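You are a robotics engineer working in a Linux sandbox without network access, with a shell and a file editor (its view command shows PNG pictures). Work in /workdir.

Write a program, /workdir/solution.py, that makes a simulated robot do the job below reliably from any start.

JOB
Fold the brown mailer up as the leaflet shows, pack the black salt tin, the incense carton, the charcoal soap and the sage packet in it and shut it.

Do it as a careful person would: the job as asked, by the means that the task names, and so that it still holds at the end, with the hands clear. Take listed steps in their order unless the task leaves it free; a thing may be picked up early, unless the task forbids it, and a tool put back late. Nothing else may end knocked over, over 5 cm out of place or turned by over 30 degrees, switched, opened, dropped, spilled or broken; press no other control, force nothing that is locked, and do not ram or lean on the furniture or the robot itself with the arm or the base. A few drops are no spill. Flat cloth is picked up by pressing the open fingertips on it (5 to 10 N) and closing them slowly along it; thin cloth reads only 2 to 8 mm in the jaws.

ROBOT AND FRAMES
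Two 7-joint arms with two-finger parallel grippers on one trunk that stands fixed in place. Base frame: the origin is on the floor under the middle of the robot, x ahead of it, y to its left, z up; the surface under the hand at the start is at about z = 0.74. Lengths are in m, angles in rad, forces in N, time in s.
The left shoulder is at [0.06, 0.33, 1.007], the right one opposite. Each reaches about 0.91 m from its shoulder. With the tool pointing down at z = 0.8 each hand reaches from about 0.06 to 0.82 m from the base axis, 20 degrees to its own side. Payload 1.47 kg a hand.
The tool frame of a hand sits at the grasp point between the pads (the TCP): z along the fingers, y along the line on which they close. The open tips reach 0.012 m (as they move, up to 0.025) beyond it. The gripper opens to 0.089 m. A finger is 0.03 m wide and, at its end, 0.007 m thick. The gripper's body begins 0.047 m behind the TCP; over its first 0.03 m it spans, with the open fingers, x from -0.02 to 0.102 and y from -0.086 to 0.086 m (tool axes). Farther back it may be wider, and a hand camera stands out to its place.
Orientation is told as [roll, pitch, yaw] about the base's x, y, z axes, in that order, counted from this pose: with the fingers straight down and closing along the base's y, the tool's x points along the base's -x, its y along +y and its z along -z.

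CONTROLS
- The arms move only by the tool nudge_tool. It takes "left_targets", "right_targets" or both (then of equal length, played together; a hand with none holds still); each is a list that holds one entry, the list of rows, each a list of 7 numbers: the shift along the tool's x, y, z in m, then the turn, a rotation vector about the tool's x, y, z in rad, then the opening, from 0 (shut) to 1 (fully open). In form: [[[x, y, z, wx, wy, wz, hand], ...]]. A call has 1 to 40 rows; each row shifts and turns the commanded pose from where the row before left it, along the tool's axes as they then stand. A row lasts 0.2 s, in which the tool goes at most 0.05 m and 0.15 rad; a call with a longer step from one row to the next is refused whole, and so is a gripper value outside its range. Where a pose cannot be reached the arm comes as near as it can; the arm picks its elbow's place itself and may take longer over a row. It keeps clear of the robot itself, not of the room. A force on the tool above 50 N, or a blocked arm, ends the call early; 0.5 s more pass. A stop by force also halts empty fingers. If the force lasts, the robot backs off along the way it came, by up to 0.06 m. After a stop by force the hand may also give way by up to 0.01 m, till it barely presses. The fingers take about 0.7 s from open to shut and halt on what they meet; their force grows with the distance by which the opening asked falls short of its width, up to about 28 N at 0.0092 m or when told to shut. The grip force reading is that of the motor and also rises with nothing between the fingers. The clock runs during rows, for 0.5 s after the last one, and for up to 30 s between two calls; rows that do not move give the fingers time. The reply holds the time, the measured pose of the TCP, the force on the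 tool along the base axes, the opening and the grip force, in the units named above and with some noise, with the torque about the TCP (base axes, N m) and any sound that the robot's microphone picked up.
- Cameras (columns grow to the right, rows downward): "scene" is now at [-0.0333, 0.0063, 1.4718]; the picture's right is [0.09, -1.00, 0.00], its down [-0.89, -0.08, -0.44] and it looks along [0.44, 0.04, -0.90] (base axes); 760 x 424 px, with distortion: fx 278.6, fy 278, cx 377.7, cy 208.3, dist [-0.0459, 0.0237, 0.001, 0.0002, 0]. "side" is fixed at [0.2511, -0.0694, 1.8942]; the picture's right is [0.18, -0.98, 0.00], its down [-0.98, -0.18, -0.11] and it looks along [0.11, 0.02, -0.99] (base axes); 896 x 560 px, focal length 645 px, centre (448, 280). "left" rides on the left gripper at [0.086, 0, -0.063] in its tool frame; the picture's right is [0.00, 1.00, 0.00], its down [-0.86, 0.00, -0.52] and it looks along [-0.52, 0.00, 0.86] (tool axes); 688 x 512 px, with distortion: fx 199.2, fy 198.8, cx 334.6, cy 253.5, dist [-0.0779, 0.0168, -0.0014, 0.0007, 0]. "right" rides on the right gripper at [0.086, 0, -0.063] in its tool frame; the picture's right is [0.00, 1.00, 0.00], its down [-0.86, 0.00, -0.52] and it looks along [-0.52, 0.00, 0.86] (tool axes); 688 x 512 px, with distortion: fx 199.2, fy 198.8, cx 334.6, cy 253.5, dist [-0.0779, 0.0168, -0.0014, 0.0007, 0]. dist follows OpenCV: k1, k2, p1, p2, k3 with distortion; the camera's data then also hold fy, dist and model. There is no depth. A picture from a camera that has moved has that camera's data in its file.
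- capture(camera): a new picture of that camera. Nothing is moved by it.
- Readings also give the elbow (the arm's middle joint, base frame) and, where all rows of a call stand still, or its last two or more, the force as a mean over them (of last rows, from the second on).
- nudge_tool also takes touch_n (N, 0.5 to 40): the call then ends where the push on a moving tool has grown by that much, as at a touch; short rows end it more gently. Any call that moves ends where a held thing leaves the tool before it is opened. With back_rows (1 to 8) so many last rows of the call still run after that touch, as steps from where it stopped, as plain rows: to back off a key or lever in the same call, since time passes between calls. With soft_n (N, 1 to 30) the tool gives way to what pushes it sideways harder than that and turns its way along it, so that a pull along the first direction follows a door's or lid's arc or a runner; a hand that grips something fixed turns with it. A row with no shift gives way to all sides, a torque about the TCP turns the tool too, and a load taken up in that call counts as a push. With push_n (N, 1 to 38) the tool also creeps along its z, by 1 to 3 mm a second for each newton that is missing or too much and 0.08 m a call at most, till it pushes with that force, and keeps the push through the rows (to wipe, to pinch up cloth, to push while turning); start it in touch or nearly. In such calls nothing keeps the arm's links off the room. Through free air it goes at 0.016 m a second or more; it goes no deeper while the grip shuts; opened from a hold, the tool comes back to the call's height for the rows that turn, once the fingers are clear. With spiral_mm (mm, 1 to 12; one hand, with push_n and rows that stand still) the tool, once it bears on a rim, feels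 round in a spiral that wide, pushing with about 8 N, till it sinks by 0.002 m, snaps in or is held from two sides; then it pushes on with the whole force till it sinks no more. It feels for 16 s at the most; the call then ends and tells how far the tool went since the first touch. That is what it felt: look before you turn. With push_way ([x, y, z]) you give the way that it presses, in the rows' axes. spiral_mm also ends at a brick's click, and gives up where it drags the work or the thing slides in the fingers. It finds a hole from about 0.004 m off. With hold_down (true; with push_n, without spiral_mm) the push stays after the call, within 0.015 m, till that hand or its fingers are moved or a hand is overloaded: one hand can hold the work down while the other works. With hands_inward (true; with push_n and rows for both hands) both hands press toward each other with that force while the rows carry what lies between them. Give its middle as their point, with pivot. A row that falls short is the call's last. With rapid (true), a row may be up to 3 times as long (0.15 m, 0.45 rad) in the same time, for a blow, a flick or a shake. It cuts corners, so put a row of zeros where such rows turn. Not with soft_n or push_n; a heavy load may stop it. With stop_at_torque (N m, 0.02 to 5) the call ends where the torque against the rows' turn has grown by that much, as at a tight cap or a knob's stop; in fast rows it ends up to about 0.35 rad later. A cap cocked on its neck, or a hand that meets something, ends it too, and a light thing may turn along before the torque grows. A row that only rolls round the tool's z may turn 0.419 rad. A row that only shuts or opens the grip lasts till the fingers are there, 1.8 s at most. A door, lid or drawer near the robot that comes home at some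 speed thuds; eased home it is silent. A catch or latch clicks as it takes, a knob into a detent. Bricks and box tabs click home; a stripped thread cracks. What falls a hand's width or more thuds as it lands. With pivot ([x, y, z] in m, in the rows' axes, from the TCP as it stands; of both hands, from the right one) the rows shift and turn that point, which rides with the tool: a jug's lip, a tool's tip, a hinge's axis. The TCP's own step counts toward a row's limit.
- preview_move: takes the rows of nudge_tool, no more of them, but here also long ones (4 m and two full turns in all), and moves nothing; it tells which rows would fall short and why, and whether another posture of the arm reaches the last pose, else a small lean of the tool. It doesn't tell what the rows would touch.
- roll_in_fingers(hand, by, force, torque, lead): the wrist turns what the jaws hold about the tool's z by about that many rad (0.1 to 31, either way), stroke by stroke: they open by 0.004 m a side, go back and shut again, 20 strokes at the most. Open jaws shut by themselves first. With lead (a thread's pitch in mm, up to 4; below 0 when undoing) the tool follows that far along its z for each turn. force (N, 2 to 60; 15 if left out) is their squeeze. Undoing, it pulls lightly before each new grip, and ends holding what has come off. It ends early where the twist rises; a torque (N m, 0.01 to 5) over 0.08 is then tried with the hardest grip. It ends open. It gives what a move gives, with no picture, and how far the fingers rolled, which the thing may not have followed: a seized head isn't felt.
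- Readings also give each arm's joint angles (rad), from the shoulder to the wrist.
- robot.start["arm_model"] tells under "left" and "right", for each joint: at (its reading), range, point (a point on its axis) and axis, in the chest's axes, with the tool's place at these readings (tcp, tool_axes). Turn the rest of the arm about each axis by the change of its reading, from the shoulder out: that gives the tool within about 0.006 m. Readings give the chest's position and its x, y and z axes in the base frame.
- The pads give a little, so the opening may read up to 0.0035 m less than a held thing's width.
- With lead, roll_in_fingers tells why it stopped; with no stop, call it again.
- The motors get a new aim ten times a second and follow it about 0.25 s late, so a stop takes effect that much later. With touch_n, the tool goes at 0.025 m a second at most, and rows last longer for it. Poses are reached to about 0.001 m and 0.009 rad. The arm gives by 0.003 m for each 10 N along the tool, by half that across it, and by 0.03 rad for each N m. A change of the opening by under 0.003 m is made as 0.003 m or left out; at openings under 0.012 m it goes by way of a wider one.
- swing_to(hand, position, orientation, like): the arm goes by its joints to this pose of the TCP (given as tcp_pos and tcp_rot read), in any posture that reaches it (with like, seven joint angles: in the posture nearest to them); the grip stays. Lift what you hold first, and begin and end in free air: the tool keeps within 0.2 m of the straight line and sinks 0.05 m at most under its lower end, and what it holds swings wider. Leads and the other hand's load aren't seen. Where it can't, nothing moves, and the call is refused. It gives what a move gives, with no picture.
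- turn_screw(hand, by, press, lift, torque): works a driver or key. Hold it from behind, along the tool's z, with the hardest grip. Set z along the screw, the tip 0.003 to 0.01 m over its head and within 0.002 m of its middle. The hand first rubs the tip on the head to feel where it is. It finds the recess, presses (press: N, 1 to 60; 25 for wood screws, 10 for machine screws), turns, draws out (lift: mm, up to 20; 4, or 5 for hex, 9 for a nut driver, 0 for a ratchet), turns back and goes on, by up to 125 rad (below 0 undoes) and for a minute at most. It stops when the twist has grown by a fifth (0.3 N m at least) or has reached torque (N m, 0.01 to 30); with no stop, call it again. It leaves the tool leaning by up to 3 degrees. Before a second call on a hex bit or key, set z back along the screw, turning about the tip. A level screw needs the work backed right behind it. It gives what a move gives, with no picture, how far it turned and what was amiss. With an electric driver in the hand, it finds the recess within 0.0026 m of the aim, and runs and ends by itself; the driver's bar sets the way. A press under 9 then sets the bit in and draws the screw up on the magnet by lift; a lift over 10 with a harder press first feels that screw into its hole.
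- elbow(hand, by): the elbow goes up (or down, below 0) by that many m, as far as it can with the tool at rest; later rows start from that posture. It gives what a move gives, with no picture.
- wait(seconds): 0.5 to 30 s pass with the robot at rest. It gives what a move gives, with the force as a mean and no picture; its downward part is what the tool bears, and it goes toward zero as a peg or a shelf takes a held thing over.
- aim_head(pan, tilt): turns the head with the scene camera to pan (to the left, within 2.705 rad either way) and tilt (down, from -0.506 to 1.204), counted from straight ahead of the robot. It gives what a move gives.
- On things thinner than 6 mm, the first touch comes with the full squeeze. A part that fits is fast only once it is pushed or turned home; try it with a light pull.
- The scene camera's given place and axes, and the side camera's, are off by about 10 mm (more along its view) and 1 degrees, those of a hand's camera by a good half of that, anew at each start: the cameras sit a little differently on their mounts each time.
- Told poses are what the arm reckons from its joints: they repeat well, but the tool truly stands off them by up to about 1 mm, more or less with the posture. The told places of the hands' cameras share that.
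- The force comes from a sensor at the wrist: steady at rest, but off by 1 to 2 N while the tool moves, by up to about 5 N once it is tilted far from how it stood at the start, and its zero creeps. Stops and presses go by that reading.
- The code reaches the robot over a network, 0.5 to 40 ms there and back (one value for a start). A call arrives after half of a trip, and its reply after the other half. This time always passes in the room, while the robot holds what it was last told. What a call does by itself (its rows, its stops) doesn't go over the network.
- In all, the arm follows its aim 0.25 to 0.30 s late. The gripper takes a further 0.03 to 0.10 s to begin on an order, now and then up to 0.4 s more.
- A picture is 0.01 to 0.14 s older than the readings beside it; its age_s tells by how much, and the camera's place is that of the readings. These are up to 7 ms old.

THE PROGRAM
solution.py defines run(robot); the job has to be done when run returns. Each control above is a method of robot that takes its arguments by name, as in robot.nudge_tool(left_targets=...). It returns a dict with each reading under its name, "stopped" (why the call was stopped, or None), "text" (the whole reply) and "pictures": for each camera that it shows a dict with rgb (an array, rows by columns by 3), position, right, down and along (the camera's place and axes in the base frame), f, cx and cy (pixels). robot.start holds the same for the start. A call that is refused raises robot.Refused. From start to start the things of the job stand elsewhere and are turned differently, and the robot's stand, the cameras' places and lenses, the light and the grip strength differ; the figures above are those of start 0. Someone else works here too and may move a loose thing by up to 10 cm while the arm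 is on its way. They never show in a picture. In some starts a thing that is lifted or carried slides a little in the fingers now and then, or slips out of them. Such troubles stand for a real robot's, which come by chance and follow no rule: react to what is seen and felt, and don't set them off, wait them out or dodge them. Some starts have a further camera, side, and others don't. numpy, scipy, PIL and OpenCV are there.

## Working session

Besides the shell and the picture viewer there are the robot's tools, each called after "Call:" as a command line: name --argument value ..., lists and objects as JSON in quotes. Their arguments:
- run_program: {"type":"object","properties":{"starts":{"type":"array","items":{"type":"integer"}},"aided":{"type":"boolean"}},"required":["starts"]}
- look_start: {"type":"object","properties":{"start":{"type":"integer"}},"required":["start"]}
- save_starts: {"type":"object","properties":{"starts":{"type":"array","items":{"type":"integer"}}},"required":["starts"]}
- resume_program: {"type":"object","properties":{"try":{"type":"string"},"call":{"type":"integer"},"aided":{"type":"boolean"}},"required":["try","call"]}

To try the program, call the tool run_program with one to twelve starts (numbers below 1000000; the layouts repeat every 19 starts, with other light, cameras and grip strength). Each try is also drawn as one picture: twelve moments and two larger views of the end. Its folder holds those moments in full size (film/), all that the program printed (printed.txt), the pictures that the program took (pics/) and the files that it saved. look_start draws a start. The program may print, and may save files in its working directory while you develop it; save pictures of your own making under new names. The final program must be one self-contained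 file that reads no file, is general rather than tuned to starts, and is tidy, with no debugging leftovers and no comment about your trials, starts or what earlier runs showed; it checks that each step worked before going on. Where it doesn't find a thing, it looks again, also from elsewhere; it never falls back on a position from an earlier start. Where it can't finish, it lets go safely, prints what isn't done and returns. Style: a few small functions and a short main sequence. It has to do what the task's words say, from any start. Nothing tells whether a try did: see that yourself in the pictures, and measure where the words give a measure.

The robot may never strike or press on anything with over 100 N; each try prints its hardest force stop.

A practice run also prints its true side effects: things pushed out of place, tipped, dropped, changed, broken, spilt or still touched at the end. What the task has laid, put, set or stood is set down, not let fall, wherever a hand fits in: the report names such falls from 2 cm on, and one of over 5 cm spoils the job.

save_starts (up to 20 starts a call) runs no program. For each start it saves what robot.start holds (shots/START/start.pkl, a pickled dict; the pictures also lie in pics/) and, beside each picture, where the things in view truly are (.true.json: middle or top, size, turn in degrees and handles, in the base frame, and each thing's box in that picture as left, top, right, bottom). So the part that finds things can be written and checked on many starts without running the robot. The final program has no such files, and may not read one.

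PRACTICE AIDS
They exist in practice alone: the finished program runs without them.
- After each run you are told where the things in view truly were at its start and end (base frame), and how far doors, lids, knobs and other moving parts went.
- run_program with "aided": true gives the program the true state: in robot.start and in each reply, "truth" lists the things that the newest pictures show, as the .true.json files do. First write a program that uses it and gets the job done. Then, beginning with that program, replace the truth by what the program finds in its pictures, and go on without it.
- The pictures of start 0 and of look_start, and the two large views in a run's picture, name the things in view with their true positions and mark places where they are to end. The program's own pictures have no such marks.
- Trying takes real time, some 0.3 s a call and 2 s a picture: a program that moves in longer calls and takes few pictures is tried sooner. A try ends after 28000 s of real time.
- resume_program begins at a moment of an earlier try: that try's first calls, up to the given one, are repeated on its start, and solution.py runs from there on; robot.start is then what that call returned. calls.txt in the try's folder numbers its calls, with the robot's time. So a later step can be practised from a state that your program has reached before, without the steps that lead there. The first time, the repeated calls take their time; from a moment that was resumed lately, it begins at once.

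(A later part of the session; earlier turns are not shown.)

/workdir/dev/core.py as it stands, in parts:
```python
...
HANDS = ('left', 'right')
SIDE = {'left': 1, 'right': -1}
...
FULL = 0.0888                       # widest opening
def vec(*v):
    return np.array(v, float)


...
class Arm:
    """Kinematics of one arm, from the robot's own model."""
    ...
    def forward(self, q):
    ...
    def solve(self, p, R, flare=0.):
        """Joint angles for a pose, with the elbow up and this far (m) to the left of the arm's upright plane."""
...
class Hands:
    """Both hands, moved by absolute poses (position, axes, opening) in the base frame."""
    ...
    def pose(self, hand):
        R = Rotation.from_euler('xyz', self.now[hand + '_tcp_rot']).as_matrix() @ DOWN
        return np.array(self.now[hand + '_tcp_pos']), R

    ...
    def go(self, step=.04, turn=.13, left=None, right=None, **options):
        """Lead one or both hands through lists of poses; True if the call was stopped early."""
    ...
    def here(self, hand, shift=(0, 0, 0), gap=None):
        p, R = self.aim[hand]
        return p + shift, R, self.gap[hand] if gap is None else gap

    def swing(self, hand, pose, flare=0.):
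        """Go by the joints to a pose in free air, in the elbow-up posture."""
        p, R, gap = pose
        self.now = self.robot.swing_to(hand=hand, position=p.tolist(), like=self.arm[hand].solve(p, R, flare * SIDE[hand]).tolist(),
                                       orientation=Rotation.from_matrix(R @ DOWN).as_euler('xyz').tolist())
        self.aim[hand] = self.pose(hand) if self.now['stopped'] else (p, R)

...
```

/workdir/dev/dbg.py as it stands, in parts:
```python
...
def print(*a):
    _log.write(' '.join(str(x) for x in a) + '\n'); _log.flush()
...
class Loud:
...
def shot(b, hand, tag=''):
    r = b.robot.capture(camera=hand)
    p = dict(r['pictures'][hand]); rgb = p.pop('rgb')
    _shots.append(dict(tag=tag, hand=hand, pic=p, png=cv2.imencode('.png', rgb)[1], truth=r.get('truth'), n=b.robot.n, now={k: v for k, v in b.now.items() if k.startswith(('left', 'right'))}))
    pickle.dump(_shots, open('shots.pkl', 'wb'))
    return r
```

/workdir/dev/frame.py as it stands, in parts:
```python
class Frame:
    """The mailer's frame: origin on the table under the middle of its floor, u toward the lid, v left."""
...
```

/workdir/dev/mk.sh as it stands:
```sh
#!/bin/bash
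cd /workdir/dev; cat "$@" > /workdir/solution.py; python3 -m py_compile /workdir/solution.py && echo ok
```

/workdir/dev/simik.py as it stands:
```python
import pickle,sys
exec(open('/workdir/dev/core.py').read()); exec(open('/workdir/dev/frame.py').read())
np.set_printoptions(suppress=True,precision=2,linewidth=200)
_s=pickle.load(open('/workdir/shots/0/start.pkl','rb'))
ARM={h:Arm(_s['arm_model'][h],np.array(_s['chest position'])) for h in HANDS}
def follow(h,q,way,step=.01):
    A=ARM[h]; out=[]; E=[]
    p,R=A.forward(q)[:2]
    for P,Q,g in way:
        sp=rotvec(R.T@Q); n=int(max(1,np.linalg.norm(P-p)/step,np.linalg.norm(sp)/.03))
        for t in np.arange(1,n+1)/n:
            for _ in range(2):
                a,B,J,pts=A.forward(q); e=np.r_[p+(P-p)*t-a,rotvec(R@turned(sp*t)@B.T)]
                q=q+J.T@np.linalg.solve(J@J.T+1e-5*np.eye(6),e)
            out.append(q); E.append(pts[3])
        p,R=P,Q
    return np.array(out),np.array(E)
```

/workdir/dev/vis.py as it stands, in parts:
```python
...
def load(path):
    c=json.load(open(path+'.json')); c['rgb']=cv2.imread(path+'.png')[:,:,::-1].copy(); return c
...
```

View /workdir/tmp/m.png

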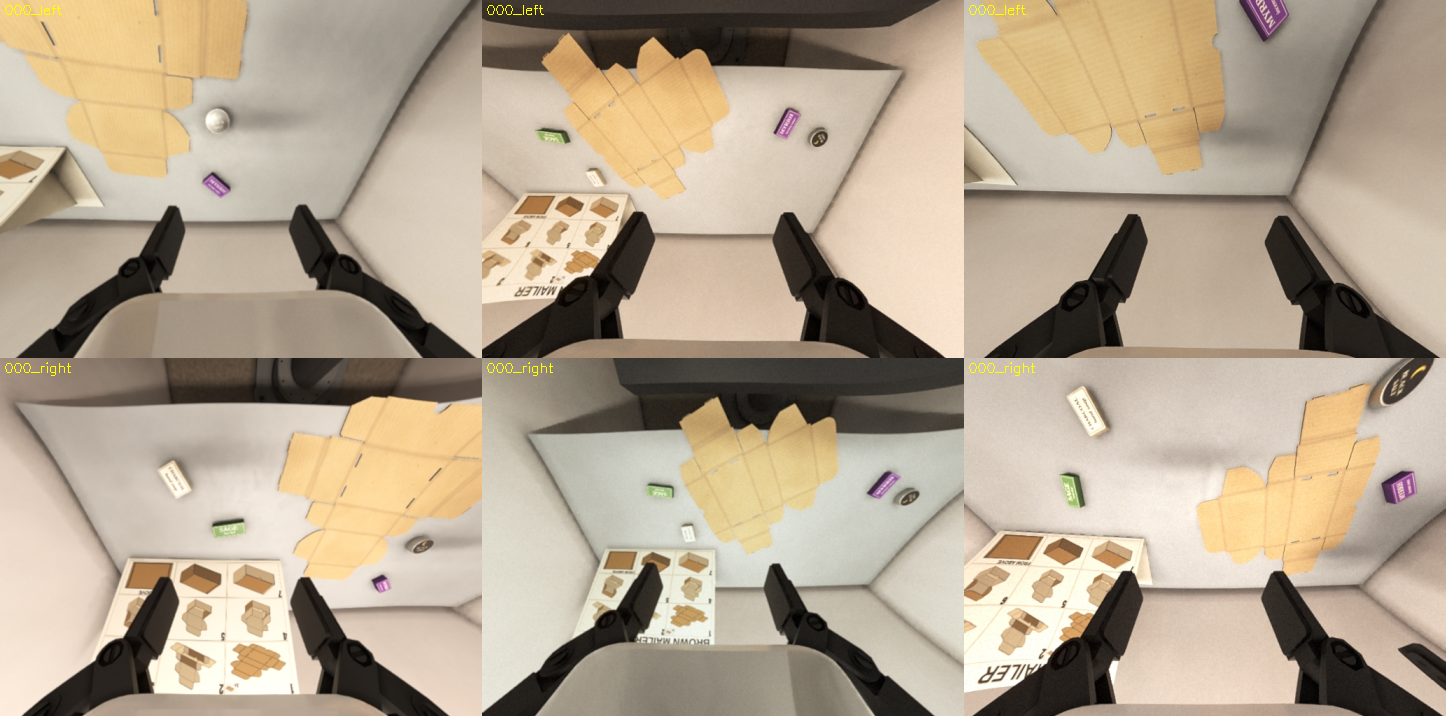

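```bash
cd /workdir; cat > tmp/c5.py <<'E'
from simik import *
import json,glob
B=Frame((0,0,0),0)
for s in range(19):
    st=pickle.load(open('/workdir/shots/%d/start.pkl'%s,'rb'))
    out=[]
    for h in HANDS:
        A=Arm(st['arm_model'][h],np.array(st['chest position'])); ARM[h]=A
        q=np.array(st[h+'_joint angles']); p,R=A.forward(q)[:2]
        Q,E=follow(h,q,[(vec(p[0],p[1],max(p[2],1.1)),R,0)])
        P=B.pose((.36,SIDE[h]*.22,1.13),SIDE[h]*15,(0,0),FULL)
        q2=A.solve(P[0],P[1])
        F=[A.forward(Q[-1]+(q2-Q[-1])*t) for t in np.linspace(0,1,20)]
        el=np.array([f[3][3] for f in F]); tp=np.array([f[0] for f in F])
        out.append('%s e0 %.2f rise %.2f swing %.2f zmin %.2f xmax %.2f/%.2f ymin %.2f j7 %.2f->%.2f'%(h[0],abs(E[0,1]),np.abs(E[:,1]).max(),np.abs(el[:,1]).max(),tp[:,2].min(),tp[:,0].max(),p[0],(tp[:,1]*SIDE[h]).min(),Q[-1,6],q2[6]))
    print(s,*out)
E
dev/py tmp/c5.py
```

```text
0 l e0 0.39 rise 0.39 swing 0.39 zmin 1.10 xmax 0.43/0.43 ymin 0.18 j7 -2.61->-2.53 r e0 0.45 rise 0.45 swing 0.42 zmin 1.04 xmax 0.55/0.55 ymin 0.20 j7 -2.58->-2.53
1 l e0 0.36 rise 0.36 swing 0.36 zmin 1.10 xmax 0.61/0.61 ymin 0.17 j7 -2.69->-2.53 r e0 0.50 rise 0.50 swing 0.48 zmin 1.10 xmax 0.46/0.46 ymin 0.22 j7 -2.70->-2.53
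2 l e0 0.30 rise 0.30 swing 0.36 zmin 1.10 xmax 0.54/0.54 ymin 0.09 j7 -2.60->-2.53 r e0 0.51 rise 0.51 swing 0.50 zmin 1.10 xmax 0.38/0.38 ymin 0.22 j7 -2.44->-2.53
3 l e0 0.29 rise 0.29 swing 0.36 zmin 1.10 xmax 0.46/0.46 ymin 0.04 j7 -2.51->-2.53 r e0 0.46 rise 0.46 swing 0.45 zmin 1.10 xmax 0.43/0.43 ymin 0.22 j7 -2.67->-2.53
4 l e0 0.31 rise 0.31 swing 0.36 zmin 1.10 xmax 0.46/0.46 ymin 0.08 j7 -2.57->-2.53 r e0 0.50 rise 0.50 swing 0.50 zmin 1.10 xmax 0.38/0.38 ymin 0.22 j7 -2.43->-2.53
5 l e0 0.47 rise 0.47 swing 0.47 zmin 1.10 xmax 0.37/0.37 ymin 0.22 j7 -2.63->-2.53 r e0 0.39 rise 0.39 swing 0.40 zmin 1.10 xmax 0.44/0.44 ymin 0.14 j7 -2.49->-2.53
6 l e0 0.32 rise 0.32 swing 0.36 zmin 1.10 xmax 0.45/0.45 ymin 0.11 j7 -2.63->-2.53 r e0 0.44 rise 0.44 swing 0.44 zmin 1.10 xmax 0.43/0.43 ymin 0.18 j7 -2.44->-2.53
7 l e0 0.39 rise 0.39 swing 0.39 zmin 1.10 xmax 0.40/0.40 ymin 0.22 j7 -2.74->-2.53 r e0 0.32 rise 0.33 swing 0.36 zmin 1.10 xmax 0.49/0.49 ymin 0.19 j7 -2.82->-2.53
8 l e0 0.32 rise 0.32 swing 0.36 zmin 1.10 xmax 0.45/0.45 ymin 0.11 j7 -2.63->-2.53 r e0 0.50 rise 0.50 swing 0.48 zmin 1.10 xmax 0.57/0.57 ymin 0.22 j7 -2.73->-2.53
9 l e0 0.34 rise 0.34 swing 0.37 zmin 1.10 xmax 0.44/0.44 ymin 0.13 j7 -2.61->-2.53 r e0 0.46 rise 0.46 swing 0.43 zmin 1.06 xmax 0.58/0.58 ymin 0.21 j7 -2.70->-2.53
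10 l e0 0.33 rise 0.33 swing 0.36 zmin 1.10 xmax 0.39/0.39 ymin 0.06 j7 -2.46->-2.53 r e0 0.49 rise 0.49 swing 0.49 zmin 1.10 xmax 0.39/0.39 ymin 0.22 j7 -2.43->-2.53
11 l e0 0.32 rise 0.32 swing 0.36 zmin 1.10 xmax 0.45/0.45 ymin 0.10 j7 -2.62->-2.53 r e0 0.45 rise 0.45 swing 0.45 zmin 1.10 xmax 0.42/0.42 ymin 0.20 j7 -2.44->-2.53
12 l e0 0.32 rise 0.32 swing 0.36 zmin 1.10 xmax 0.45/0.45 ymin 0.12 j7 -2.64->-2.53 r e0 0.44 rise 0.44 swing 0.43 zmin 1.10 xmax 0.51/0.51 ymin 0.22 j7 -2.80->-2.53
13 l e0 0.47 rise 0.47 swing 0.47 zmin 1.10 xmax 0.55/0.55 ymin 0.22 j7 -2.75->-2.53 r e0 0.31 rise 0.31 swing 0.36 zmin 1.10 xmax 0.45/0.45 ymin 0.10 j7 -2.61->-2.53
14 l e0 0.37 rise 0.37 swing 0.36 zmin 1.10 xmax 0.62/0.62 ymin 0.20 j7 -2.79->-2.53 r e0 0.39 rise 0.39 swing 0.40 zmin 1.10 xmax 0.44/0.44 ymin 0.14 j7 -2.49->-2.53
15 l e0 0.43 rise 0.43 swing 0.43 zmin 1.10 xmax 0.44/0.44 ymin 0.22 j7 -2.56->-2.53 r e0 0.31 rise 0.31 swing 0.36 zmin 1.10 xmax 0.45/0.45 ymin 0.09 j7 -2.60->-2.53
16 l e0 0.21 rise 0.21 swing 0.36 zmin 1.10 xmax 0.45/0.45 ymin 0.22 j7 2.59->-2.53 r e0 0.29 rise 0.29 swing 0.36 zmin 1.10 xmax 0.46/0.46 ymin 0.04 j7 -2.51->-2.53
17 l e0 0.38 rise 0.38 swing 0.38 zmin 1.10 xmax 0.41/0.41 ymin 0.21 j7 -2.73->-2.53 r e0 0.36 rise 0.36 swing 0.37 zmin 1.10 xmax 0.38/0.38 ymin 0.10 j7 -2.46->-2.53
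18 l e0 0.39 rise 0.39 swing 0.39 zmin 1.10 xmax 0.38/0.38 ymin 0.11 j7 -2.42->-2.53 r e0 0.41 rise 0.41 swing 0.41 zmin 1.10 xmax 0.44/0.44 ymin 0.15 j7 -2.47->-2.53
```

```bash
cd /workdir/dev; cat > e24.py <<'E'
def run(robot):
    b = Hands(Loud(robot)); B = Frame((0, 0, 0), 0)
    b.go(**{h: [b.here(h, (0, 0, 1.12 - b.pose(h)[0][2]))] for h in HANDS})
    for x, y, z, yaw in ((.36, .22, 1.13, 15), (.38, .25, 1.1, 90), (.36, .22, 1.03, 180), (.35, .18, .95, 270)):
        if yaw == 15:
            for h in HANDS: b.swing(h, B.pose((x, SIDE[h] * y, z), SIDE[h] * yaw, (0, 0), FULL))
        else:
            b.go(**{h: [B.pose((x, SIDE[h] * y, z), SIDE[h] * yaw, (0, 0), FULL)] for h in HANDS})
        for h in HANDS: shot(b, h, yaw); st(b, h)
    shot(b, 'scene')
E
./mk.sh core.py dbg.py frame.py e24.py
```

```text
ok
```

Call:
run_program --starts '[19,20,21,24,29,33,35,37]' --aided true

```text
start 19: the program ran to its end; ended at 14 s after 15 calls; force stops 0; side effects: none; picture: runs/049_start19/film.png
truly, at the start (base frame, m): brown mailer middle [0.389, -0.002, 0.741], turned -90.0 degrees; black salt tin middle [0.355, 0.302, 0.749], turned -117.0 degrees; brown mailer inside top [0.393, -0.002, 0.743], turned -90.0 degrees; incense carton middle [0.323, 0.426, 0.749], turned -26.0 degrees; charcoal soap middle [0.357, -0.302, 0.749], turned -95.0 degrees; sage packet middle [0.313, -0.397, 0.749], turned 138.0 degrees; brown mailer right inner wall middle [0.389, -0.196, 0.741], turned to 0.0 degrees (shut 90.0, open 0.0); brown mailer left inner wall middle [0.389, 0.192, 0.741], turned to 0.0 degrees (shut 90.0, open 0.0); brown mailer right wall top middle [0.389, -0.162, 0.741], turned to 0.0 degrees (shut 90.0, open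 0.0); brown mailer left wall top middle [0.389, 0.158, 0.741], turned to 0.0 degrees (shut 90.0, open 0.0); brown mailer left outer wall middle [0.389, 0.123, 0.741], turned to -0.0 degrees (shut 90.0, open 0.0); brown mailer right outer wall middle [0.389, -0.127, 0.741], turned to -0.0 degrees (shut 90.0, open 0.0); brown mailer left back ear middle [0.475, 0.113, 0.741], turned to 0.0 degrees (shut 90.0, open 0.0); brown mailer right back ear middle [0.475, -0.117, 0.741], turned to 0.0 degrees (shut 90.0, open 0.0); brown mailer right front ear middle [0.302, -0.117, 0.741], turned to -0.0 degrees (shut 90.0, open 0.0); brown mailer left front ear middle [0.302, 0.113, 0.741], turned to -0.0 degrees (shut 90.0, open 0.0)
truly, at the end (base frame, m): brown mailer middle [0.389, -0.002, 0.741], turned -90.0 degrees; black salt tin middle [0.355, 0.302, 0.749], turned -117.0 degrees; brown mailer inside top [0.393, -0.002, 0.743], turned -90.0 degrees; incense carton middle [0.323, 0.426, 0.749], turned -26.0 degrees; charcoal soap middle [0.357, -0.302, 0.749], turned -95.0 degrees; sage packet middle [0.313, -0.397, 0.749], turned 138.0 degrees; brown mailer right inner wall middle [0.389, -0.196, 0.741], turned to 0.0 degrees (shut 90.0, open 0.0); brown mailer left inner wall middle [0.389, 0.192, 0.741], turned to 0.0 degrees (shut 90.0, open 0.0); brown mailer right wall top middle [0.389, -0.162, 0.741], turned to 0.0 degrees (shut 90.0, open 0.0); brown mailer left wall top middle [0.389, 0.158, 0.741], turned to 0.0 degrees (shut 90.0, open 0.0); brown mailer right outer wall middle [0.389, -0.127, 0.741], turned to -0.0 degrees (shut 90.0, open 0.0); brown mailer left outer wall middle [0.389, 0.123, 0.741], turned to -0.0 degrees (shut 90.0, open 0.0);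 brown mailer right front ear middle [0.302, -0.117, 0.741], turned to -0.0 degrees (shut 90.0, open 0.0); brown mailer left front ear middle [0.302, 0.113, 0.741], turned to -0.0 degrees (shut 90.0, open 0.0); brown mailer right back ear middle [0.475, -0.117, 0.741], turned to 0.0 degrees (shut 90.0, open 0.0); brown mailer left back ear middle [0.475, 0.113, 0.741], turned to 0.0 degrees (shut 90.0, open 0.0)
truly, parts that move: brown mailer right inner wall turns from 90 (shut) to 0 (open) degrees: 0 at the start, 0 to 0 on the way, 0 at the end; brown mailer left inner wall turns from 90 (shut) to 0 (open) degrees: 0 at the start, 0 to 0 on the way, 0 at the end; brown mailer right wall top turns from 90 (shut) to 0 (open) degrees: 0 at the start, 0 to 0 on the way, 0 at the end; brown mailer left wall top turns from 90 (shut) to 0 (open) degrees: 0 at the start, 0 to 0 on the way, 0 at the end; brown mailer left outer wall turns from 90 (shut) to 0 (open) degrees: -0 at the start, -0 to -0 on the way, -0 at the end; brown mailer right outer wall turns from 90 (shut) to 0 (open) degrees: -0 at the start, -0 to -0 on the way, -0 at the end; brown mailer left back ear turns from 90 (shut) to 0 (open) degrees: 0 at the start, 0 to 0 on the way, 0 at the end; brown mailer right back ear turns from 90 (shut) to 0 (open) degrees: 0 at the start, 0 to 0 on the way, 0 at the end

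start 20: the program ran to its end; ended at 15 s after 15 calls; force stops 0; side effects: none; picture: runs/049_start20/film.png
truly, at the start (base frame, m): brown mailer middle [0.419, -0.018, 0.741], turned -98.0 degrees; black salt tin middle [0.571, 0.159, 0.749], turned 100.0 degrees; brown mailer inside top [0.423, -0.019, 0.743], turned -98.0 degrees; incense carton middle [0.728, 0.147, 0.749], turned 42.0 degrees; charcoal soap middle [0.416, -0.448, 0.749], turned 25.0 degrees; sage packet middle [0.523, -0.347, 0.749], turned 99.0 degrees; brown mailer left outer wall middle [0.435, 0.106, 0.741], turned to -0.0 degrees (shut 90.0, open 0.0); brown mailer left wall top middle [0.44, 0.14, 0.741], turned to 0.0 degrees (shut 90.0, open 0.0); brown mailer left back ear middle [0.52, 0.084, 0.741], turned to 0.0 degrees (shut 90.0, open 0.0); brown mailer left inner wall middle [0.445, 0.174, 0.741], turned to 0.0 degrees (shut 90.0, open 0.0); brown mailer left front ear middle [0.348, 0.107, 0.741], turned to -0.0 degrees (shut 90.0, open 0.0); brown mailer back wall middle [0.506, -0.03, 0.741], turned to -0.0 degrees (shut 90.0, open 0.0); brown mailer left lid wing middle [0.606, 0.063, 0.741], turned to 0.0 degrees (shut 90.0, open 0.0); brown mailer front wall middle [0.332, -0.006, 0.741], turned to 0.0 degrees (shut 90.0, open 0.0); brown mailer lid middle [0.592, -0.041, 0.741], turned to -0.0 degrees (shut 90.0, open 0.0); brown mailer right inner wall middle [0.393, -0.21, 0.741], turned to 0.0 degrees (shut 90.0, open 0.0)
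truly, at the end (base frame, m): brown mailer middle [0.419, -0.018, 0.741], turned -98.0 degrees; black salt tin middle [0.571, 0.159, 0.749], turned 100.0 degrees; brown mailer inside top [0.423, -0.019, 0.743], turned -98.0 degrees; incense carton middle [0.728, 0.147, 0.749], turned 42.0 degrees; charcoal soap middle [0.416, -0.448, 0.749], turned 25.0 degrees; sage packet middle [0.523, -0.347, 0.749], turned 99.0 degrees; brown mailer right wall top middle [0.397, -0.177, 0.741], turned to 0.0 degrees (shut 90.0, open 0.0); brown mailer right inner wall middle [0.393, -0.21, 0.741], turned to 0.0 degrees (shut 90.0, open 0.0); brown mailer right outer wall middle [0.402, -0.142, 0.741], turned to -0.0 degrees (shut 90.0, open 0.0); brown mailer right front ear middle [0.317, -0.12, 0.741], turned to -0.0 degrees (shut 90.0, open 0.0); brown mailer left front ear middle [0.348, 0.107, 0.741], turned to -0.0 degrees (shut 90.0, open 0.0); brown mailer left inner wall middle [0.445, 0.174, 0.741], turned to 0.0 degrees (shut 90.0, open 0.0); brown mailer left wall top middle [0.44, 0.14, 0.741], turned to 0.0 degrees (shut 90.0, open 0.0); brown mailer left outer wall middle [0.435, 0.106, 0.741], turned to -0.0 degrees (shut 90.0, open 0.0); brown mailer right back ear middle [0.489, -0.144, 0.741], turned to 0.0 degrees (shut 90.0, open 0.0); brown mailer front wall middle [0.332, -0.006, 0.741], turned to 0.0 degrees (shut 90.0, open 0.0)
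truly, parts that move: brown mailer left outer wall turns from 90 (shut) to 0 (open) degrees: -0 at the start, -0 to -0 on the way, -0 at the end; brown mailer left wall top turns from 90 (shut) to 0 (open) degrees: 0 at the start, 0 to 0 on the way, 0 at the end; brown mailer left back ear turns from 90 (shut) to 0 (open) degrees: 0 at the start, 0 to 0 on the way, 0 at the end; brown mailer left inner wall turns from 90 (shut) to 0 (open) degrees: 0 at the start, 0 to 0 on the way, 0 at the end; brown mailer left front ear turns from 90 (shut) to 0 (open) degrees: -0 at the start, -0 to -0 on the way, -0 at the end; brown mailer back wall turns from 90 (shut) to 0 (open) degrees: -0 at the start, -0 to -0 on the way, -0 at the end; brown mailer left lid wing turns from 90 (shut) to 0 (open) degrees: 0 at the start, 0 to 0 on the way, 0 at the end; brown mailer front wall turns from 90 (shut) to 0 (open) degrees: 0 at the start, 0 to 0 on the way, 0 at the end

start 21: the program ran to its end; ended at 15 s after 15 calls; force stops 0; side effects: none; picture: runs/049_start21/film.png
truly, at the start (base frame, m): brown mailer middle [0.323, -0.059, 0.741], turned -67.0 degrees; black salt tin middle [0.316, 0.217, 0.749], turned 137.0 degrees; brown mailer inside top [0.326, -0.057, 0.743], turned -67.0 degrees; incense carton middle [0.572, 0.173, 0.749], turned 70.0 degrees; charcoal soap middle [0.26, -0.42, 0.749], turned 153.0 degrees; sage packet middle [0.452, -0.322, 0.749], turned -24.0 degrees; brown mailer left back ear middle [0.359, 0.081, 0.741], turned to 0.0 degrees (shut 90.0, open 0.0); brown mailer right inner wall middle [0.397, -0.238, 0.741], turned to 0.0 degrees (shut 90.0, open 0.0); brown mailer right wall top middle [0.384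, -0.206, 0.741], turned to 0.0 degrees (shut 90.0, open 0.0); brown mailer left lid wing middle [0.444, 0.106, 0.741], turned to 0.0 degrees (shut 90.0, open 0.0); brown mailer right outer wall middle [0.371, -0.174, 0.741], turned to -0.0 degrees (shut 90.0, open 0.0); brown mailer left outer wall middle [0.275, 0.057, 0.741], turned to -0.0 degrees (shut 90.0, open 0.0); brown mailer right back ear middle [0.447, -0.132, 0.741], turned to 0.0 degrees (shut 90.0, open 0.0); brown mailer left wall top middle [0.261, 0.089, 0.741], turned to 0.0 degrees (shut 90.0, open 0.0); brown mailer back wall middle [0.404, -0.025, 0.741], turned to -0.0 degrees (shut 90.0, open 0.0); brown mailer right front ear middle [0.287, -0.198, 0.741], turned to -0.0 degrees (shut 90.0, open 0.0)
truly, at the end (base frame, m): brown mailer middle [0.323, -0.059, 0.741], turned -67.0 degrees; black salt tin middle [0.316, 0.217, 0.749], turned 137.0 degrees; brown mailer inside top [0.326, -0.057, 0.743], turned -67.0 degrees; incense carton middle [0.572, 0.173, 0.749], turned 70.0 degrees; charcoal soap middle [0.26, -0.42, 0.749], turned 153.0 degrees; sage packet middle [0.452, -0.322, 0.749], turned -24.0 degrees; brown mailer right outer wall middle [0.371, -0.174, 0.741], turned to -0.0 degrees (shut 90.0, open 0.0); brown mailer right wall top middle [0.384, -0.206, 0.741], turned to 0.0 degrees (shut 90.0, open 0.0); brown mailer right front ear middle [0.287, -0.198, 0.741], turned to -0.0 degrees (shut 90.0, open 0.0); brown mailer right inner wall middle [0.397, -0.238, 0.741], turned to 0.0 degrees (shut 90.0, open 0.0); brown mailer left back ear middle [0.359, 0.081, 0.741], turned to 0.0 degrees (shut 90.0, open 0.0); brown mailer right back ear middle [0.447, -0.132, 0.741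], turned to 0.0 degrees (shut 90.0, open 0.0); brown mailer left inner wall middle [0.248, 0.121, 0.741], turned to 0.0 degrees (shut 90.0, open 0.0); brown mailer left lid wing middle [0.444, 0.106, 0.741], turned to 0.0 degrees (shut 90.0, open 0.0); brown mailer left wall top middle [0.261, 0.089, 0.741], turned to 0.0 degrees (shut 90.0, open 0.0); brown mailer front wall middle [0.242, -0.092, 0.741], turned to 0.0 degrees (shut 90.0, open 0.0)
truly, parts that move: brown mailer left back ear turns from 90 (shut) to 0 (open) degrees: 0 at the start, 0 to 0 on the way, 0 at the end; brown mailer right inner wall turns from 90 (shut) to 0 (open) degrees: 0 at the start, 0 to 0 on the way, 0 at the end; brown mailer right wall top turns from 90 (shut) to 0 (open) degrees: 0 at the start, 0 to 0 on the way, 0 at the end; brown mailer left lid wing turns from 90 (shut) to 0 (open) degrees: 0 at the start, 0 to 0 on the way, 0 at the end; brown mailer right outer wall turns from 90 (shut) to 0 (open) degrees: -0 at the start, -0 to -0 on the way, -0 at the end; brown mailer left outer wall turns from 90 (shut) to 0 (open) degrees: -0 at the start, -0 to -0 on the way, -0 at the end; brown mailer right back ear turns from 90 (shut) to 0 (open) degrees: 0 at the start, 0 to 0 on the way, 0 at the end; brown mailer left wall top turns from 90 (shut) to 0 (open) degrees: 0 at the start, 0 to 0 on the way, 0 at the end

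start 24: the program ran to its end; ended at 15 s after 15 calls; force stops 0; side effects: none; picture: runs/049_start24/film.png
truly, at the start (base frame, m): brown mailer middle [0.346, 0.075, 0.741], turned -97.0 degrees; black salt tin middle [0.404, 0.368, 0.749], turned -109.0 degrees; brown mailer inside top [0.35, 0.075, 0.743], turned -97.0 degrees; incense carton middle [0.592, 0.34, 0.749], turned -32.0 degrees; charcoal soap middle [0.36, -0.281, 0.749], turned -129.0 degrees; sage packet middle [0.402, -0.181, 0.749], turned 35.0 degrees; brown mailer right back ear middle [0.419, -0.049, 0.741], turned to 0.0 degrees (shut 90.0, open 0.0); brown mailer left back ear middle [0.445, 0.18, 0.741], turned to 0.0 degrees (shut 90.0, open 0.0); brown mailer right lid wing middle [0.507, -0.049, 0.741], turned to 0.0 degrees (shut 90.0, open 0.0); brown mailer left lid wing middle [0.531, 0.16, 0.741], turned to 0.0 degrees (shut 90.0, open 0.0); brown mailer left inner wall middle [0.368, 0.268, 0.741], turned to 0.0 degrees (shut 90.0, open 0.0); brown mailer left wall top middle [0.364, 0.234, 0.741], turned to 0.0 degrees (shut 90.0, open 0.0); brown mailer left outer wall middle [0.36, 0.199, 0.741], turned to -0.0 degrees (shut 90.0, open 0.0); brown mailer right wall top middle [0.328, -0.084, 0.741], turned to 0.0 degrees (shut 90.0, open 0.0); brown mailer right outer wall middle [0.332, -0.049, 0.741], turned to -0.0 degrees (shut 90.0, open 0.0); brown mailer right inner wall middle [0.324, -0.118, 0.741], turned to 0.0 degrees (shut 90.0, open 0.0)
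truly, at the end (base frame, m): brown mailer middle [0.346, 0.075, 0.741], turned -97.0 degrees; black salt tin middle [0.404, 0.368, 0.749], turned -109.0 degrees; brown mailer inside top [0.35, 0.075, 0.743], turned -97.0 degrees; incense carton middle [0.592, 0.34, 0.749], turned -32.0 degrees; charcoal soap middle [0.36, -0.281, 0.749], turned -129.0 degrees; sage packet middle [0.402, -0.181, 0.749], turned 35.0 degrees; brown mailer left outer wall middle [0.36, 0.199, 0.741], turned to -0.0 degrees (shut 90.0, open 0.0); brown mailer left wall top middle [0.364, 0.234, 0.741], turned to 0.0 degrees (shut 90.0, open 0.0); brown mailer right inner wall middle [0.324, -0.118, 0.741], turned to 0.0 degrees (shut 90.0, open 0.0); brown mailer left front ear middle [0.273, 0.199, 0.741], turned to -0.0 degrees (shut 90.0, open 0.0); brown mailer left inner wall middle [0.368, 0.268, 0.741], turned to 0.0 degrees (shut 90.0, open 0.0); brown mailer left back ear middle [0.445, 0.18, 0.741], turned to 0.0 degrees (shut 90.0, open 0.0); brown mailer right wall top middle [0.328, -0.084, 0.741], turned to 0.0 degrees (shut 90.0, open 0.0); brown mailer front wall middle [0.259, 0.085, 0.741], turned to 0.0 degrees (shut 90.0, open 0.0); brown mailer right outer wall middle [0.332, -0.049, 0.741], turned to -0.0 degrees (shut 90.0, open 0.0); brown mailer back wall middle [0.433, 0.065, 0.741], turned to -0.0 degrees (shut 90.0, open 0.0)
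truly, parts that move: brown mailer right back ear turns from 90 (shut) to 0 (open) degrees: 0 at the start, 0 to 0 on the way, 0 at the end; brown mailer left back ear turns from 90 (shut) to 0 (open) degrees: 0 at the start, 0 to 0 on the way, 0 at the end; brown mailer right lid wing turns from 90 (shut) to 0 (open) degrees: 0 at the start, 0 to 0 on the way, 0 at the end; brown mailer left lid wing turns from 90 (shut) to 0 (open) degrees: 0 at the start, 0 to 0 on the way, 0 at the end; brown mailer left inner wall turns from 90 (shut) to 0 (open) degrees: 0 at the start, 0 to 0 on the way, 0 at the end; brown mailer left wall top turns from 90 (shut) to 0 (open) degrees: 0 at the start, 0 to 0 on the way, 0 at the end; brown mailer left outer wall turns from 90 (shut) to 0 (open) degrees: -0 at the start, -0 to -0 on the way, -0 at the end; brown mailer right wall top turns from 90 (shut) to 0 (open) degrees: 0 at the start, 0 to 0 on the way, 0 at the end

start 29: the program ran to its end; ended at 16 s after 15 calls; force stops 0; side effects: none; picture: runs/049_start29/film.png
truly, at the start (base frame, m): brown mailer middle [0.411, -0.191, 0.741], turned 27.0 degrees; black salt tin middle [0.405, 0.337, 0.749], turned -137.0 degrees; brown mailer inside top [0.409, -0.188, 0.743], turned 27.0 degrees; incense carton middle [0.371, 0.241, 0.749], turned 161.0 degrees; charcoal soap middle [0.537, -0.342, 0.749], turned 8.0 degrees; sage packet middle [0.397, -0.411, 0.749], turned -97.0 degrees; brown mailer front wall middle [0.451, -0.269, 0.741], turned to 0.0 degrees (shut 90.0, open 0.0); brown mailer right lid wing middle [0.425, 0.012, 0.741], turned to 0.0 degrees (shut 90.0, open 0.0); brown mailer right front ear middle [0.552, -0.216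, 0.741], turned to -0.0 degrees (shut 90.0, open 0.0); brown mailer left front ear middle [0.348, -0.321, 0.741], turned to -0.0 degrees (shut 90.0, open 0.0); brown mailer right back ear middle [0.473, -0.062, 0.741], turned to 0.0 degrees (shut 90.0, open 0.0); leaflet middle [0.705, -0.463, 0.873], turned -90.0 degrees; brown mailer right outer wall middle [0.522, -0.134, 0.741], turned to -0.0 degrees (shut 90.0, open 0.0); brown mailer tuck flap middle [0.293, 0.038, 0.741], turned to -0.0 degrees (shut 90.0, open 0.0); brown mailer lid middle [0.331, -0.036, 0.741], turned to -0.0 degrees (shut 90.0, open 0.0); brown mailer left outer wall middle [0.299, -0.248, 0.741], turned to -0.0 degrees (shut 90.0, open 0.0)
truly, at the end (base frame, m): brown mailer middle [0.411, -0.191, 0.741], turned 27.0 degrees; black salt tin middle [0.405, 0.337, 0.749], turned -137.0 degrees; brown mailer inside top [0.409, -0.188, 0.743], turned 27.0 degrees; incense carton middle [0.371, 0.241, 0.749], turned 161.0 degrees; charcoal soap middle [0.537, -0.342, 0.749], turned 8.0 degrees; sage packet middle [0.397, -0.411, 0.749], turned -97.0 degrees; brown mailer back wall middle [0.37, -0.113, 0.741], turned to -0.0 degrees (shut 90.0, open 0.0); brown mailer left back ear middle [0.269, -0.166, 0.741], turned to 0.0 degrees (shut 90.0, open 0.0); brown mailer left outer wall middle [0.299, -0.248, 0.741], turned to -0.0 degrees (shut 90.0, open 0.0); brown mailer left wall top middle [0.268, -0.264, 0.741], turned to -0.0 degrees (shut 90.0, open 0.0); brown mailer front wall middle [0.451, -0.269, 0.741], turned to 0.0 degrees (shut 90.0, open 0.0); brown mailer left front ear middle [0.348, -0.321, 0.741], turned to -0.0 degrees (shut 90.0, open 0.0); brown mailer lid middle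 [0.331, -0.036, 0.741], turned to -0.0 degrees (shut 90.0, open 0.0); brown mailer left lid wing middle [0.237, -0.084, 0.741], turned to 0.0 degrees (shut 90.0, open 0.0); brown mailer left inner wall middle [0.238, -0.28, 0.741], turned to -0.0 degrees (shut 90.0, open 0.0); brown mailer tuck flap middle [0.293, 0.038, 0.741], turned to -0.0 degrees (shut 90.0, open 0.0)
truly, parts that move: brown mailer front wall turns from 90 (shut) to 0 (open) degrees: 0 at the start, 0 to 0 on the way, 0 at the end; brown mailer right lid wing turns from 90 (shut) to 0 (open) degrees: 0 at the start, 0 to 0 on the way, 0 at the end; brown mailer right front ear turns from 90 (shut) to 0 (open) degrees: -0 at the start, -0 to -0 on the way, -0 at the end; brown mailer left front ear turns from 90 (shut) to 0 (open) degrees: -0 at the start, -0 to -0 on the way, -0 at the end; brown mailer right back ear turns from 90 (shut) to 0 (open) degrees: 0 at the start, 0 to 0 on the way, 0 at the end; brown mailer right outer wall turns from 90 (shut) to 0 (open) degrees: -0 at the start, -0 to -0 on the way, -0 at the end; brown mailer tuck flap turns from 90 (shut) to 0 (open) degrees: -0 at the start, -0 to -0 on the way, -0 at the end; brown mailer lid turns from 90 (shut) to 0 (open) degrees: -0 at the start, -0 to -0 on the way, -0 at the end

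start 33: the program ran to its end; ended at 13 s after 15 calls; force stops 0; side effects: none; picture: runs/049_start33/film.png
truly, at the start (base frame, m): brown mailer middle [0.483, 0.144, 0.741], turned -168.0 degrees; black salt tin middle [0.262, 0.178, 0.749], turned 31.0 degrees; brown mailer inside top [0.484, 0.14, 0.743], turned -168.0 degrees; incense carton middle [0.42, 0.324, 0.749], turned -134.0 degrees; charcoal soap middle [0.294, -0.34, 0.749], turned -160.0 degrees; sage packet middle [0.431, -0.434, 0.749], turned 169.0 degrees; brown mailer right lid wing middle [0.416, -0.049, 0.741], turned to 0.0 degrees (shut 90.0, open 0.0); brown mailer tuck flap middle [0.536, -0.108, 0.741], turned to -0.0 degrees (shut 90.0, open 0.0); brown mailer lid middle [0.519, -0.027, 0.741], turned to -0.0 degrees (shut 90.0, open 0.0); brown mailer right back ear middle [0.388, 0.035, 0.741], turned to 0.0 degrees (shut 90.0, open 0.0); brown mailer back wall middle [0.501, 0.058, 0.741], turned to -0.0 degrees (shut 90.0, open 0.0); brown mailer left lid wing middle [0.622, -0.005, 0.741], turned to 0.0 degrees (shut 90.0, open 0.0); brown mailer right front ear middle [0.352, 0.205, 0.741], turned to -0.0 degrees (shut 90.0, open 0.0); brown mailer front wall middle [0.465, 0.23, 0.741], turned to 0.0 degrees (shut 90.0, open 0.0); brown mailer right outer wall middle [0.361, 0.118, 0.741], turned to -0.0 degrees (shut 90.0, open 0.0); brown mailer right wall top middle [0.326, 0.111, 0.741], turned to 0.0 degrees (shut 90.0, open 0.0)
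truly, at the end (base frame, m): brown mailer middle [0.483, 0.144, 0.741], turned -168.0 degrees; black salt tin middle [0.262, 0.178, 0.749], turned 31.0 degrees; brown mailer inside top [0.484, 0.14, 0.743], turned -168.0 degrees; incense carton middle [0.42, 0.324, 0.749], turned -134.0 degrees; charcoal soap middle [0.294, -0.34, 0.749], turned -160.0 degrees; sage packet middle [0.431, -0.434, 0.749], turned 169.0 degrees; brown mailer right front ear middle [0.352, 0.205, 0.741], turned to -0.0 degrees (shut 90.0, open 0.0); brown mailer right outer wall middle [0.361, 0.118, 0.741], turned to -0.0 degrees (shut 90.0, open 0.0); brown mailer right wall top middle [0.326, 0.111, 0.741], turned to 0.0 degrees (shut 90.0, open 0.0); brown mailer right inner wall middle [0.293, 0.104, 0.741], turned to 0.0 degrees (shut 90.0, open 0.0); brown mailer front wall middle [0.465, 0.23, 0.741], turned to 0.0 degrees (shut 90.0, open 0.0); brown mailer right lid wing middle [0.416, -0.049, 0.741], turned to 0.0 degrees (shut 90.0, open 0.0); brown mailer right back ear middle [0.388, 0.035, 0.741], turned to 0.0 degrees (shut 90.0, open 0.0); brown mailer back wall middle [0.501, 0.058, 0.741], turned to -0.0 degrees (shut 90.0, open 0.0); brown mailer tuck flap middle [0.536, -0.108, 0.741], turned to -0.0 degrees (shut 90.0, open 0.0); brown mailer lid middle [0.519, -0.027, 0.741], turned to -0.0 degrees (shut 90.0, open 0.0)
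truly, parts that move: brown mailer right lid wing turns from 90 (shut) to 0 (open) degrees: 0 at the start, 0 to 0 on the way, 0 at the end; brown mailer tuck flap turns from 90 (shut) to 0 (open) degrees: -0 at the start, -0 to -0 on the way, -0 at the end; brown mailer lid turns from 90 (shut) to 0 (open) degrees: -0 at the start, -0 to -0 on the way, -0 at the end; brown mailer right back ear turns from 90 (shut) to 0 (open) degrees: 0 at the start, 0 to 0 on the way, 0 at the end; brown mailer back wall turns from 90 (shut) to 0 (open) degrees: -0 at the start, -0 to -0 on the way, -0 at the end; brown mailer left lid wing turns from 90 (shut) to 0 (open) degrees: 0 at the start, 0 to 0 on the way, 0 at the end; brown mailer right front ear turns from 90 (shut) to 0 (open) degrees: -0 at the start, -0 to -0 on the way, -0 at the end; brown mailer front wall turns from 90 (shut) to 0 (open) degrees: 0 at the start, 0 to 0 on the way, 0 at the end

start 35: the program ran to its end; ended at 20 s after 15 calls; force stops 0; side effects: none; picture: runs/049_start35/film.png
truly, at the start (base frame, m): brown mailer middle [0.579, 0.186, 0.741], turned -160.0 degrees; black salt tin middle [0.454, 0.414, 0.749], turned -171.0 degrees; brown mailer inside top [0.58, 0.183, 0.743], turned -160.0 degrees; incense carton middle [0.37, 0.506, 0.749], turned 110.0 degrees; charcoal soap middle [0.468, -0.153, 0.749], turned -139.0 degrees; sage packet middle [0.405, 0.0, 0.749], turned -148.0 degrees; brown mailer right back ear middle [0.501, 0.066, 0.741], turned to 0.0 degrees (shut 90.0, open 0.0); brown mailer right lid wing middle [0.54, -0.014, 0.741], turned to 0.0 degrees (shut 90.0, open 0.0); brown mailer right wall top middle [0.429, 0.132, 0.741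], turned to 0.0 degrees (shut 90.0, open 0.0); brown mailer right inner wall middle [0.397, 0.12, 0.741], turned to 0.0 degrees (shut 90.0, open 0.0); brown mailer right outer wall middle [0.462, 0.144, 0.741], turned to -0.0 degrees (shut 90.0, open 0.0); brown mailer back wall middle [0.609, 0.104, 0.741], turned to -0.0 degrees (shut 90.0, open 0.0); brown mailer lid middle [0.639, 0.022, 0.741], turned to -0.0 degrees (shut 90.0, open 0.0); brown mailer right front ear middle [0.441, 0.228, 0.741], turned to -0.0 degrees (shut 90.0, open 0.0); brown mailer tuck flap middle [0.667, -0.055, 0.741], turned to -0.0 degrees (shut 90.0, open 0.0); brown mailer front wall middle [0.549, 0.269, 0.741], turned to 0.0 degrees (shut 90.0, open 0.0)
truly, at the end (base frame, m): brown mailer middle [0.579, 0.186, 0.741], turned -160.0 degrees; black salt tin middle [0.454, 0.414, 0.749], turned -171.0 degrees; brown mailer inside top [0.58, 0.183, 0.743], turned -160.0 degrees; incense carton middle [0.37, 0.506, 0.749], turned 110.0 degrees; charcoal soap middle [0.468, -0.153, 0.749], turned -139.0 degrees; sage packet middle [0.405, 0.0, 0.749], turned -148.0 degrees; brown mailer right inner wall middle [0.397, 0.12, 0.741], turned to 0.0 degrees (shut 90.0, open 0.0); brown mailer right wall top middle [0.429, 0.132, 0.741], turned to 0.0 degrees (shut 90.0, open 0.0); brown mailer right front ear middle [0.441, 0.228, 0.741], turned to -0.0 degrees (shut 90.0, open 0.0); brown mailer right outer wall middle [0.462, 0.144, 0.741], turned to -0.0 degrees (shut 90.0, open 0.0); brown mailer right back ear middle [0.501, 0.066, 0.741], turned to 0.0 degrees (shut 90.0, open 0.0); brown mailer front wall middle [0.549, 0.269, 0.741], turned to 0.0 degrees (shut 90.0, open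 0.0); brown mailer right lid wing middle [0.54, -0.014, 0.741], turned to 0.0 degrees (shut 90.0, open 0.0); brown mailer back wall middle [0.609, 0.104, 0.741], turned to -0.0 degrees (shut 90.0, open 0.0); brown mailer lid middle [0.639, 0.022, 0.741], turned to -0.0 degrees (shut 90.0, open 0.0); brown mailer left front ear middle [0.657, 0.307, 0.741], turned to -0.0 degrees (shut 90.0, open 0.0)
truly, parts that move: brown mailer right back ear turns from 90 (shut) to 0 (open) degrees: 0 at the start, 0 to 0 on the way, 0 at the end; brown mailer right lid wing turns from 90 (shut) to 0 (open) degrees: 0 at the start, 0 to 0 on the way, 0 at the end; brown mailer right wall top turns from 90 (shut) to 0 (open) degrees: 0 at the start, 0 to 0 on the way, 0 at the end; brown mailer right inner wall turns from 90 (shut) to 0 (open) degrees: 0 at the start, 0 to 0 on the way, 0 at the end; brown mailer right outer wall turns from 90 (shut) to 0 (open) degrees: -0 at the start, -0 to -0 on the way, -0 at the end; brown mailer back wall turns from 90 (shut) to 0 (open) degrees: -0 at the start, -0 to -0 on the way, -0 at the end; brown mailer lid turns from 90 (shut) to 0 (open) degrees: -0 at the start, -0 to -0 on the way, -0 at the end; brown mailer right front ear turns from 90 (shut) to 0 (open) degrees: -0 at the start, -0 to -0 on the way, -0 at the end

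start 37: the program ran to its end; ended at 15 s after 15 calls; force stops 0; side effects: none; picture: runs/049_start37/film.png
truly, at the start (base frame, m): brown mailer middle [0.451, -0.02, 0.741], turned 9.0 degrees; black salt tin middle [0.319, 0.408, 0.749], turned -38.0 degrees; brown mailer inside top [0.45, -0.017, 0.743], turned 9.0 degrees; incense carton middle [0.613, 0.301, 0.749], turned 115.0 degrees; charcoal soap middle [0.501, -0.288, 0.749], turned -106.0 degrees; sage packet middle [0.375, -0.418, 0.749], turned -110.0 degrees; brown mailer right lid wing middle [0.529, 0.168, 0.741], turned to 0.0 degrees (shut 90.0, open 0.0); brown mailer lid middle [0.425, 0.152, 0.741], turned to -0.0 degrees (shut 90.0, open 0.0); brown mailer tuck flap middle [0.412, 0.234, 0.741], turned to -0.0 degrees (shut 90.0, open 0.0); brown mailer right back ear middle [0.552, 0.083, 0.741], turned to 0.0 degrees (shut 90.0, open 0.0); brown mailer back wall middle [0.438, 0.067, 0.741], turned to -0.0 degrees (shut 90.0, open 0.0); brown mailer front wall middle [0.464, -0.107, 0.741], turned to 0.0 degrees (shut 90.0, open 0.0); brown mailer left front ear middle [0.35, -0.124, 0.741], turned to -0.0 degrees (shut 90.0, open 0.0); brown mailer left lid wing middle [0.321, 0.136, 0.741], turned to 0.0 degrees (shut 90.0, open 0.0); brown mailer left outer wall middle [0.327, -0.039, 0.741], turned to -0.0 degrees (shut 90.0, open 0.0); brown mailer right outer wall middle [0.575, -0.002, 0.741], turned to -0.0 degrees (shut 90.0, open 0.0)
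truly, at the end (base frame, m): brown mailer middle [0.451, -0.02, 0.741], turned 9.0 degrees; black salt tin middle [0.319, 0.408, 0.749], turned -38.0 degrees; brown mailer inside top [0.45, -0.017, 0.743], turned 9.0 degrees; incense carton middle [0.613, 0.301, 0.749], turned 115.0 degrees; charcoal soap middle [0.501, -0.288, 0.749], turned -106.0 degrees; sage packet middle [0.375, -0.418, 0.749], turned -110.0 degrees; brown mailer left lid wing middle [0.321, 0.136, 0.741], turned to 0.0 degrees (shut 90.0, open 0.0); brown mailer left front ear middle [0.35, -0.124, 0.741], turned to -0.0 degrees (shut 90.0, open 0.0); brown mailer lid middle [0.425, 0.152, 0.741], turned to -0.0 degrees (shut 90.0, open 0.0); brown mailer tuck flap middle [0.412, 0.234, 0.741], turned to -0.0 degrees (shut 90.0, open 0.0); brown mailer left back ear middle [0.324, 0.048, 0.741], turned to 0.0 degrees (shut 90.0, open 0.0); brown mailer front wall middle [0.464, -0.107, 0.741], turned to 0.0 degrees (shut 90.0, open 0.0); brown mailer back wall middle [0.438, 0.067, 0.741], turned to -0.0 degrees (shut 90.0, open 0.0); brown mailer left outer wall middle [0.327, -0.039, 0.741], turned to -0.0 degrees (shut 90.0, open 0.0); brown mailer left wall top middle [0.293, -0.045, 0.741], turned to -0.0 degrees (shut 90.0, open 0.0); brown mailer left inner wall middle [0.259, -0.05, 0.741], turned to -0.0 degrees (shut 90.0, open 0.0)
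truly, parts that move: brown mailer right lid wing turns from 90 (shut) to 0 (open) degrees: 0 at the start, 0 to 0 on the way, 0 at the end; brown mailer lid turns from 90 (shut) to 0 (open) degrees: -0 at the start, -0 to -0 on the way, -0 at the end; brown mailer tuck flap turns from 90 (shut) to 0 (open) degrees: -0 at the start, -0 to -0 on the way, -0 at the end; brown mailer right back ear turns from 90 (shut) to 0 (open) degrees: 0 at the start, 0 to 0 on the way, 0 at the end; brown mailer back wall turns from 90 (shut) to 0 (open) degrees: -0 at the start, -0 to -0 on the way, -0 at the end; brown mailer front wall turns from 90 (shut) to 0 (open) degrees: 0 at the start, 0 to 0 on the way, 0 at the end; brown mailer left front ear turns from 90 (shut) to 0 (open) degrees: -0 at the start, -0 to -0 on the way, -0 at the end; brown mailer left lid wing turns from 90 (shut) to 0 (open) degrees: 0 at the start, 0 to 0 on the way, 0 at the end
```

```bash
cd /workdir; ls runs | tail -8; cat runs/$(ls runs | tail -1)/log.txt
```

```text
049_start19
049_start20
049_start21
049_start24
049_start29
049_start33
049_start35
049_start37
 l [0.3598 0.2196 1.1424] err [-0.2 -0.4  0.3] F [0.0, -0.3, 0.2] op 0.0888 ely 0.3648 j7 -2.52
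 r [ 0.3596 -0.2199  1.1421] err [-0.4  0.1 -0. ] F [0.2, -0.2, 0.0] op 0.0888 ely -0.365 j7 -2.522
 l [0.38   0.2504 1.1129] err [0.  0.4 0.8] F [0.2, -0.2, -0.1] op 0.0888 ely 0.3319 j7 -1.382
 r [ 0.3805 -0.2499  1.1119] err [ 0.5  0.1 -0.2] F [-0.4, -0.5, 0.3] op 0.0888 ely -0.3321 j7 -1.381
 l [0.3598 0.2205 1.042 ] err [-0.2  0.5 -0.1] F [0.1, -0.6, 0.0] op 0.0888 ely 0.2789 j7 0.098
 r [ 0.3603 -0.2204  1.042 ] err [ 0.3 -0.4 -0.1] F [-0.1, -0.2, 0.8] op 0.0888 ely -0.2769 j7 0.086
 l [0.3502 0.1805 0.9614] err [ 0.2  0.5 -0.7] F [0.2, -0.3, 0.0] op 0.0888 ely 0.2001 j7 1.515
 r [ 0.3507 -0.1805  0.9613] err [ 0.7 -0.5 -0.8] F [0.5, 0.1, 0.6] op 0.0888 ely -0.2009 j7 1.524
```

```bash
cd /workdir; ls runs/049_start19 runs/049_start19/pics; cat > dev/data.py <<'E'
import pickle, numpy as np, cv2, glob
def shots(run):
    S = pickle.load(open(glob.glob('/workdir/runs/%s/shots.pkl' % run)[0], 'rb'))
    for s in S:
        s['pic']['rgb'] = cv2.imdecode(s['png'], 1)
        s['T'] = {t['name']: t for t in s['truth'] or []}
    return S
def save(path, rgb): cv2.imwrite(path, np.ascontiguousarray(rgb[..., ::-1]) if rgb.ndim == 3 else rgb)
def tile(ims, cols, sc=1):
    ims = [np.dstack([i] * 3) if i.ndim == 2 else i for i in ims]
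    ims = [cv2.resize(np.clip(i, 0, 255).astype(np.uint8), None, fx=sc, fy=sc, interpolation=cv2.INTER_AREA if sc < 1 else cv2.INTER_CUBIC) for i in ims]
    H, W = max(i.shape[0] for i in ims), max(i.shape[1] for i in ims)
    ims = [np.pad(i, ((0, H - i.shape[0]), (0, W - i.shape[1]), (0, 0))) for i in ims]
    ims += [np.zeros_like(ims[0])] * (-len(ims) % cols)
    return np.vstack([np.hstack(ims[i:i + cols]) for i in range(0, len(ims), cols)])
E
cat > tmp/v.py <<'E'
from data import *
S=shots('049_start35')
print({k:v for k,v in S[0]['pic'].items() if k!='rgb'})
save('tmp/m.png',tile([s['pic']['rgb'] for s in S[:8]],4,.7))
E
dev/py tmp/v.py
```

```text
runs/049_start19:
calls.txt
film
film.png
joints.txt
log.txt
pics
printed.txt
shots.pkl
solution.py

runs/049_start19/pics:
000_left.json
000_left.png
000_right.json
000_right.png
000_scene.json
000_scene.png
000_side.json
000_side.png
004_left.json
004_left.png
005_right.json
005_right.png
008_left.json
008_left.png
009_right.json
009_right.png
011_left.json
011_left.png
012_right.json
012_right.png
015_left.json
015_left.png
016_right.json
016_right.png
017_scene.json
017_scene.png
{'position': array([0.2776, 0.1979, 1.2066]), 'right': array([-0.2587,  0.966 , -0.0026]), 'down': array([0.8283, 0.2232, 0.5139]), 'along': array([ 0.497 ,  0.1307, -0.8578]), 'f': 199.2, 'cx': 334.6, 'cy': 253.5, 'fy': 198.8, 'dist': array([-0.0779,  0.0168, -0.0014,  0.0007,  0.    ]), 'model': 'radial', 'age_s': 0.044}
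```

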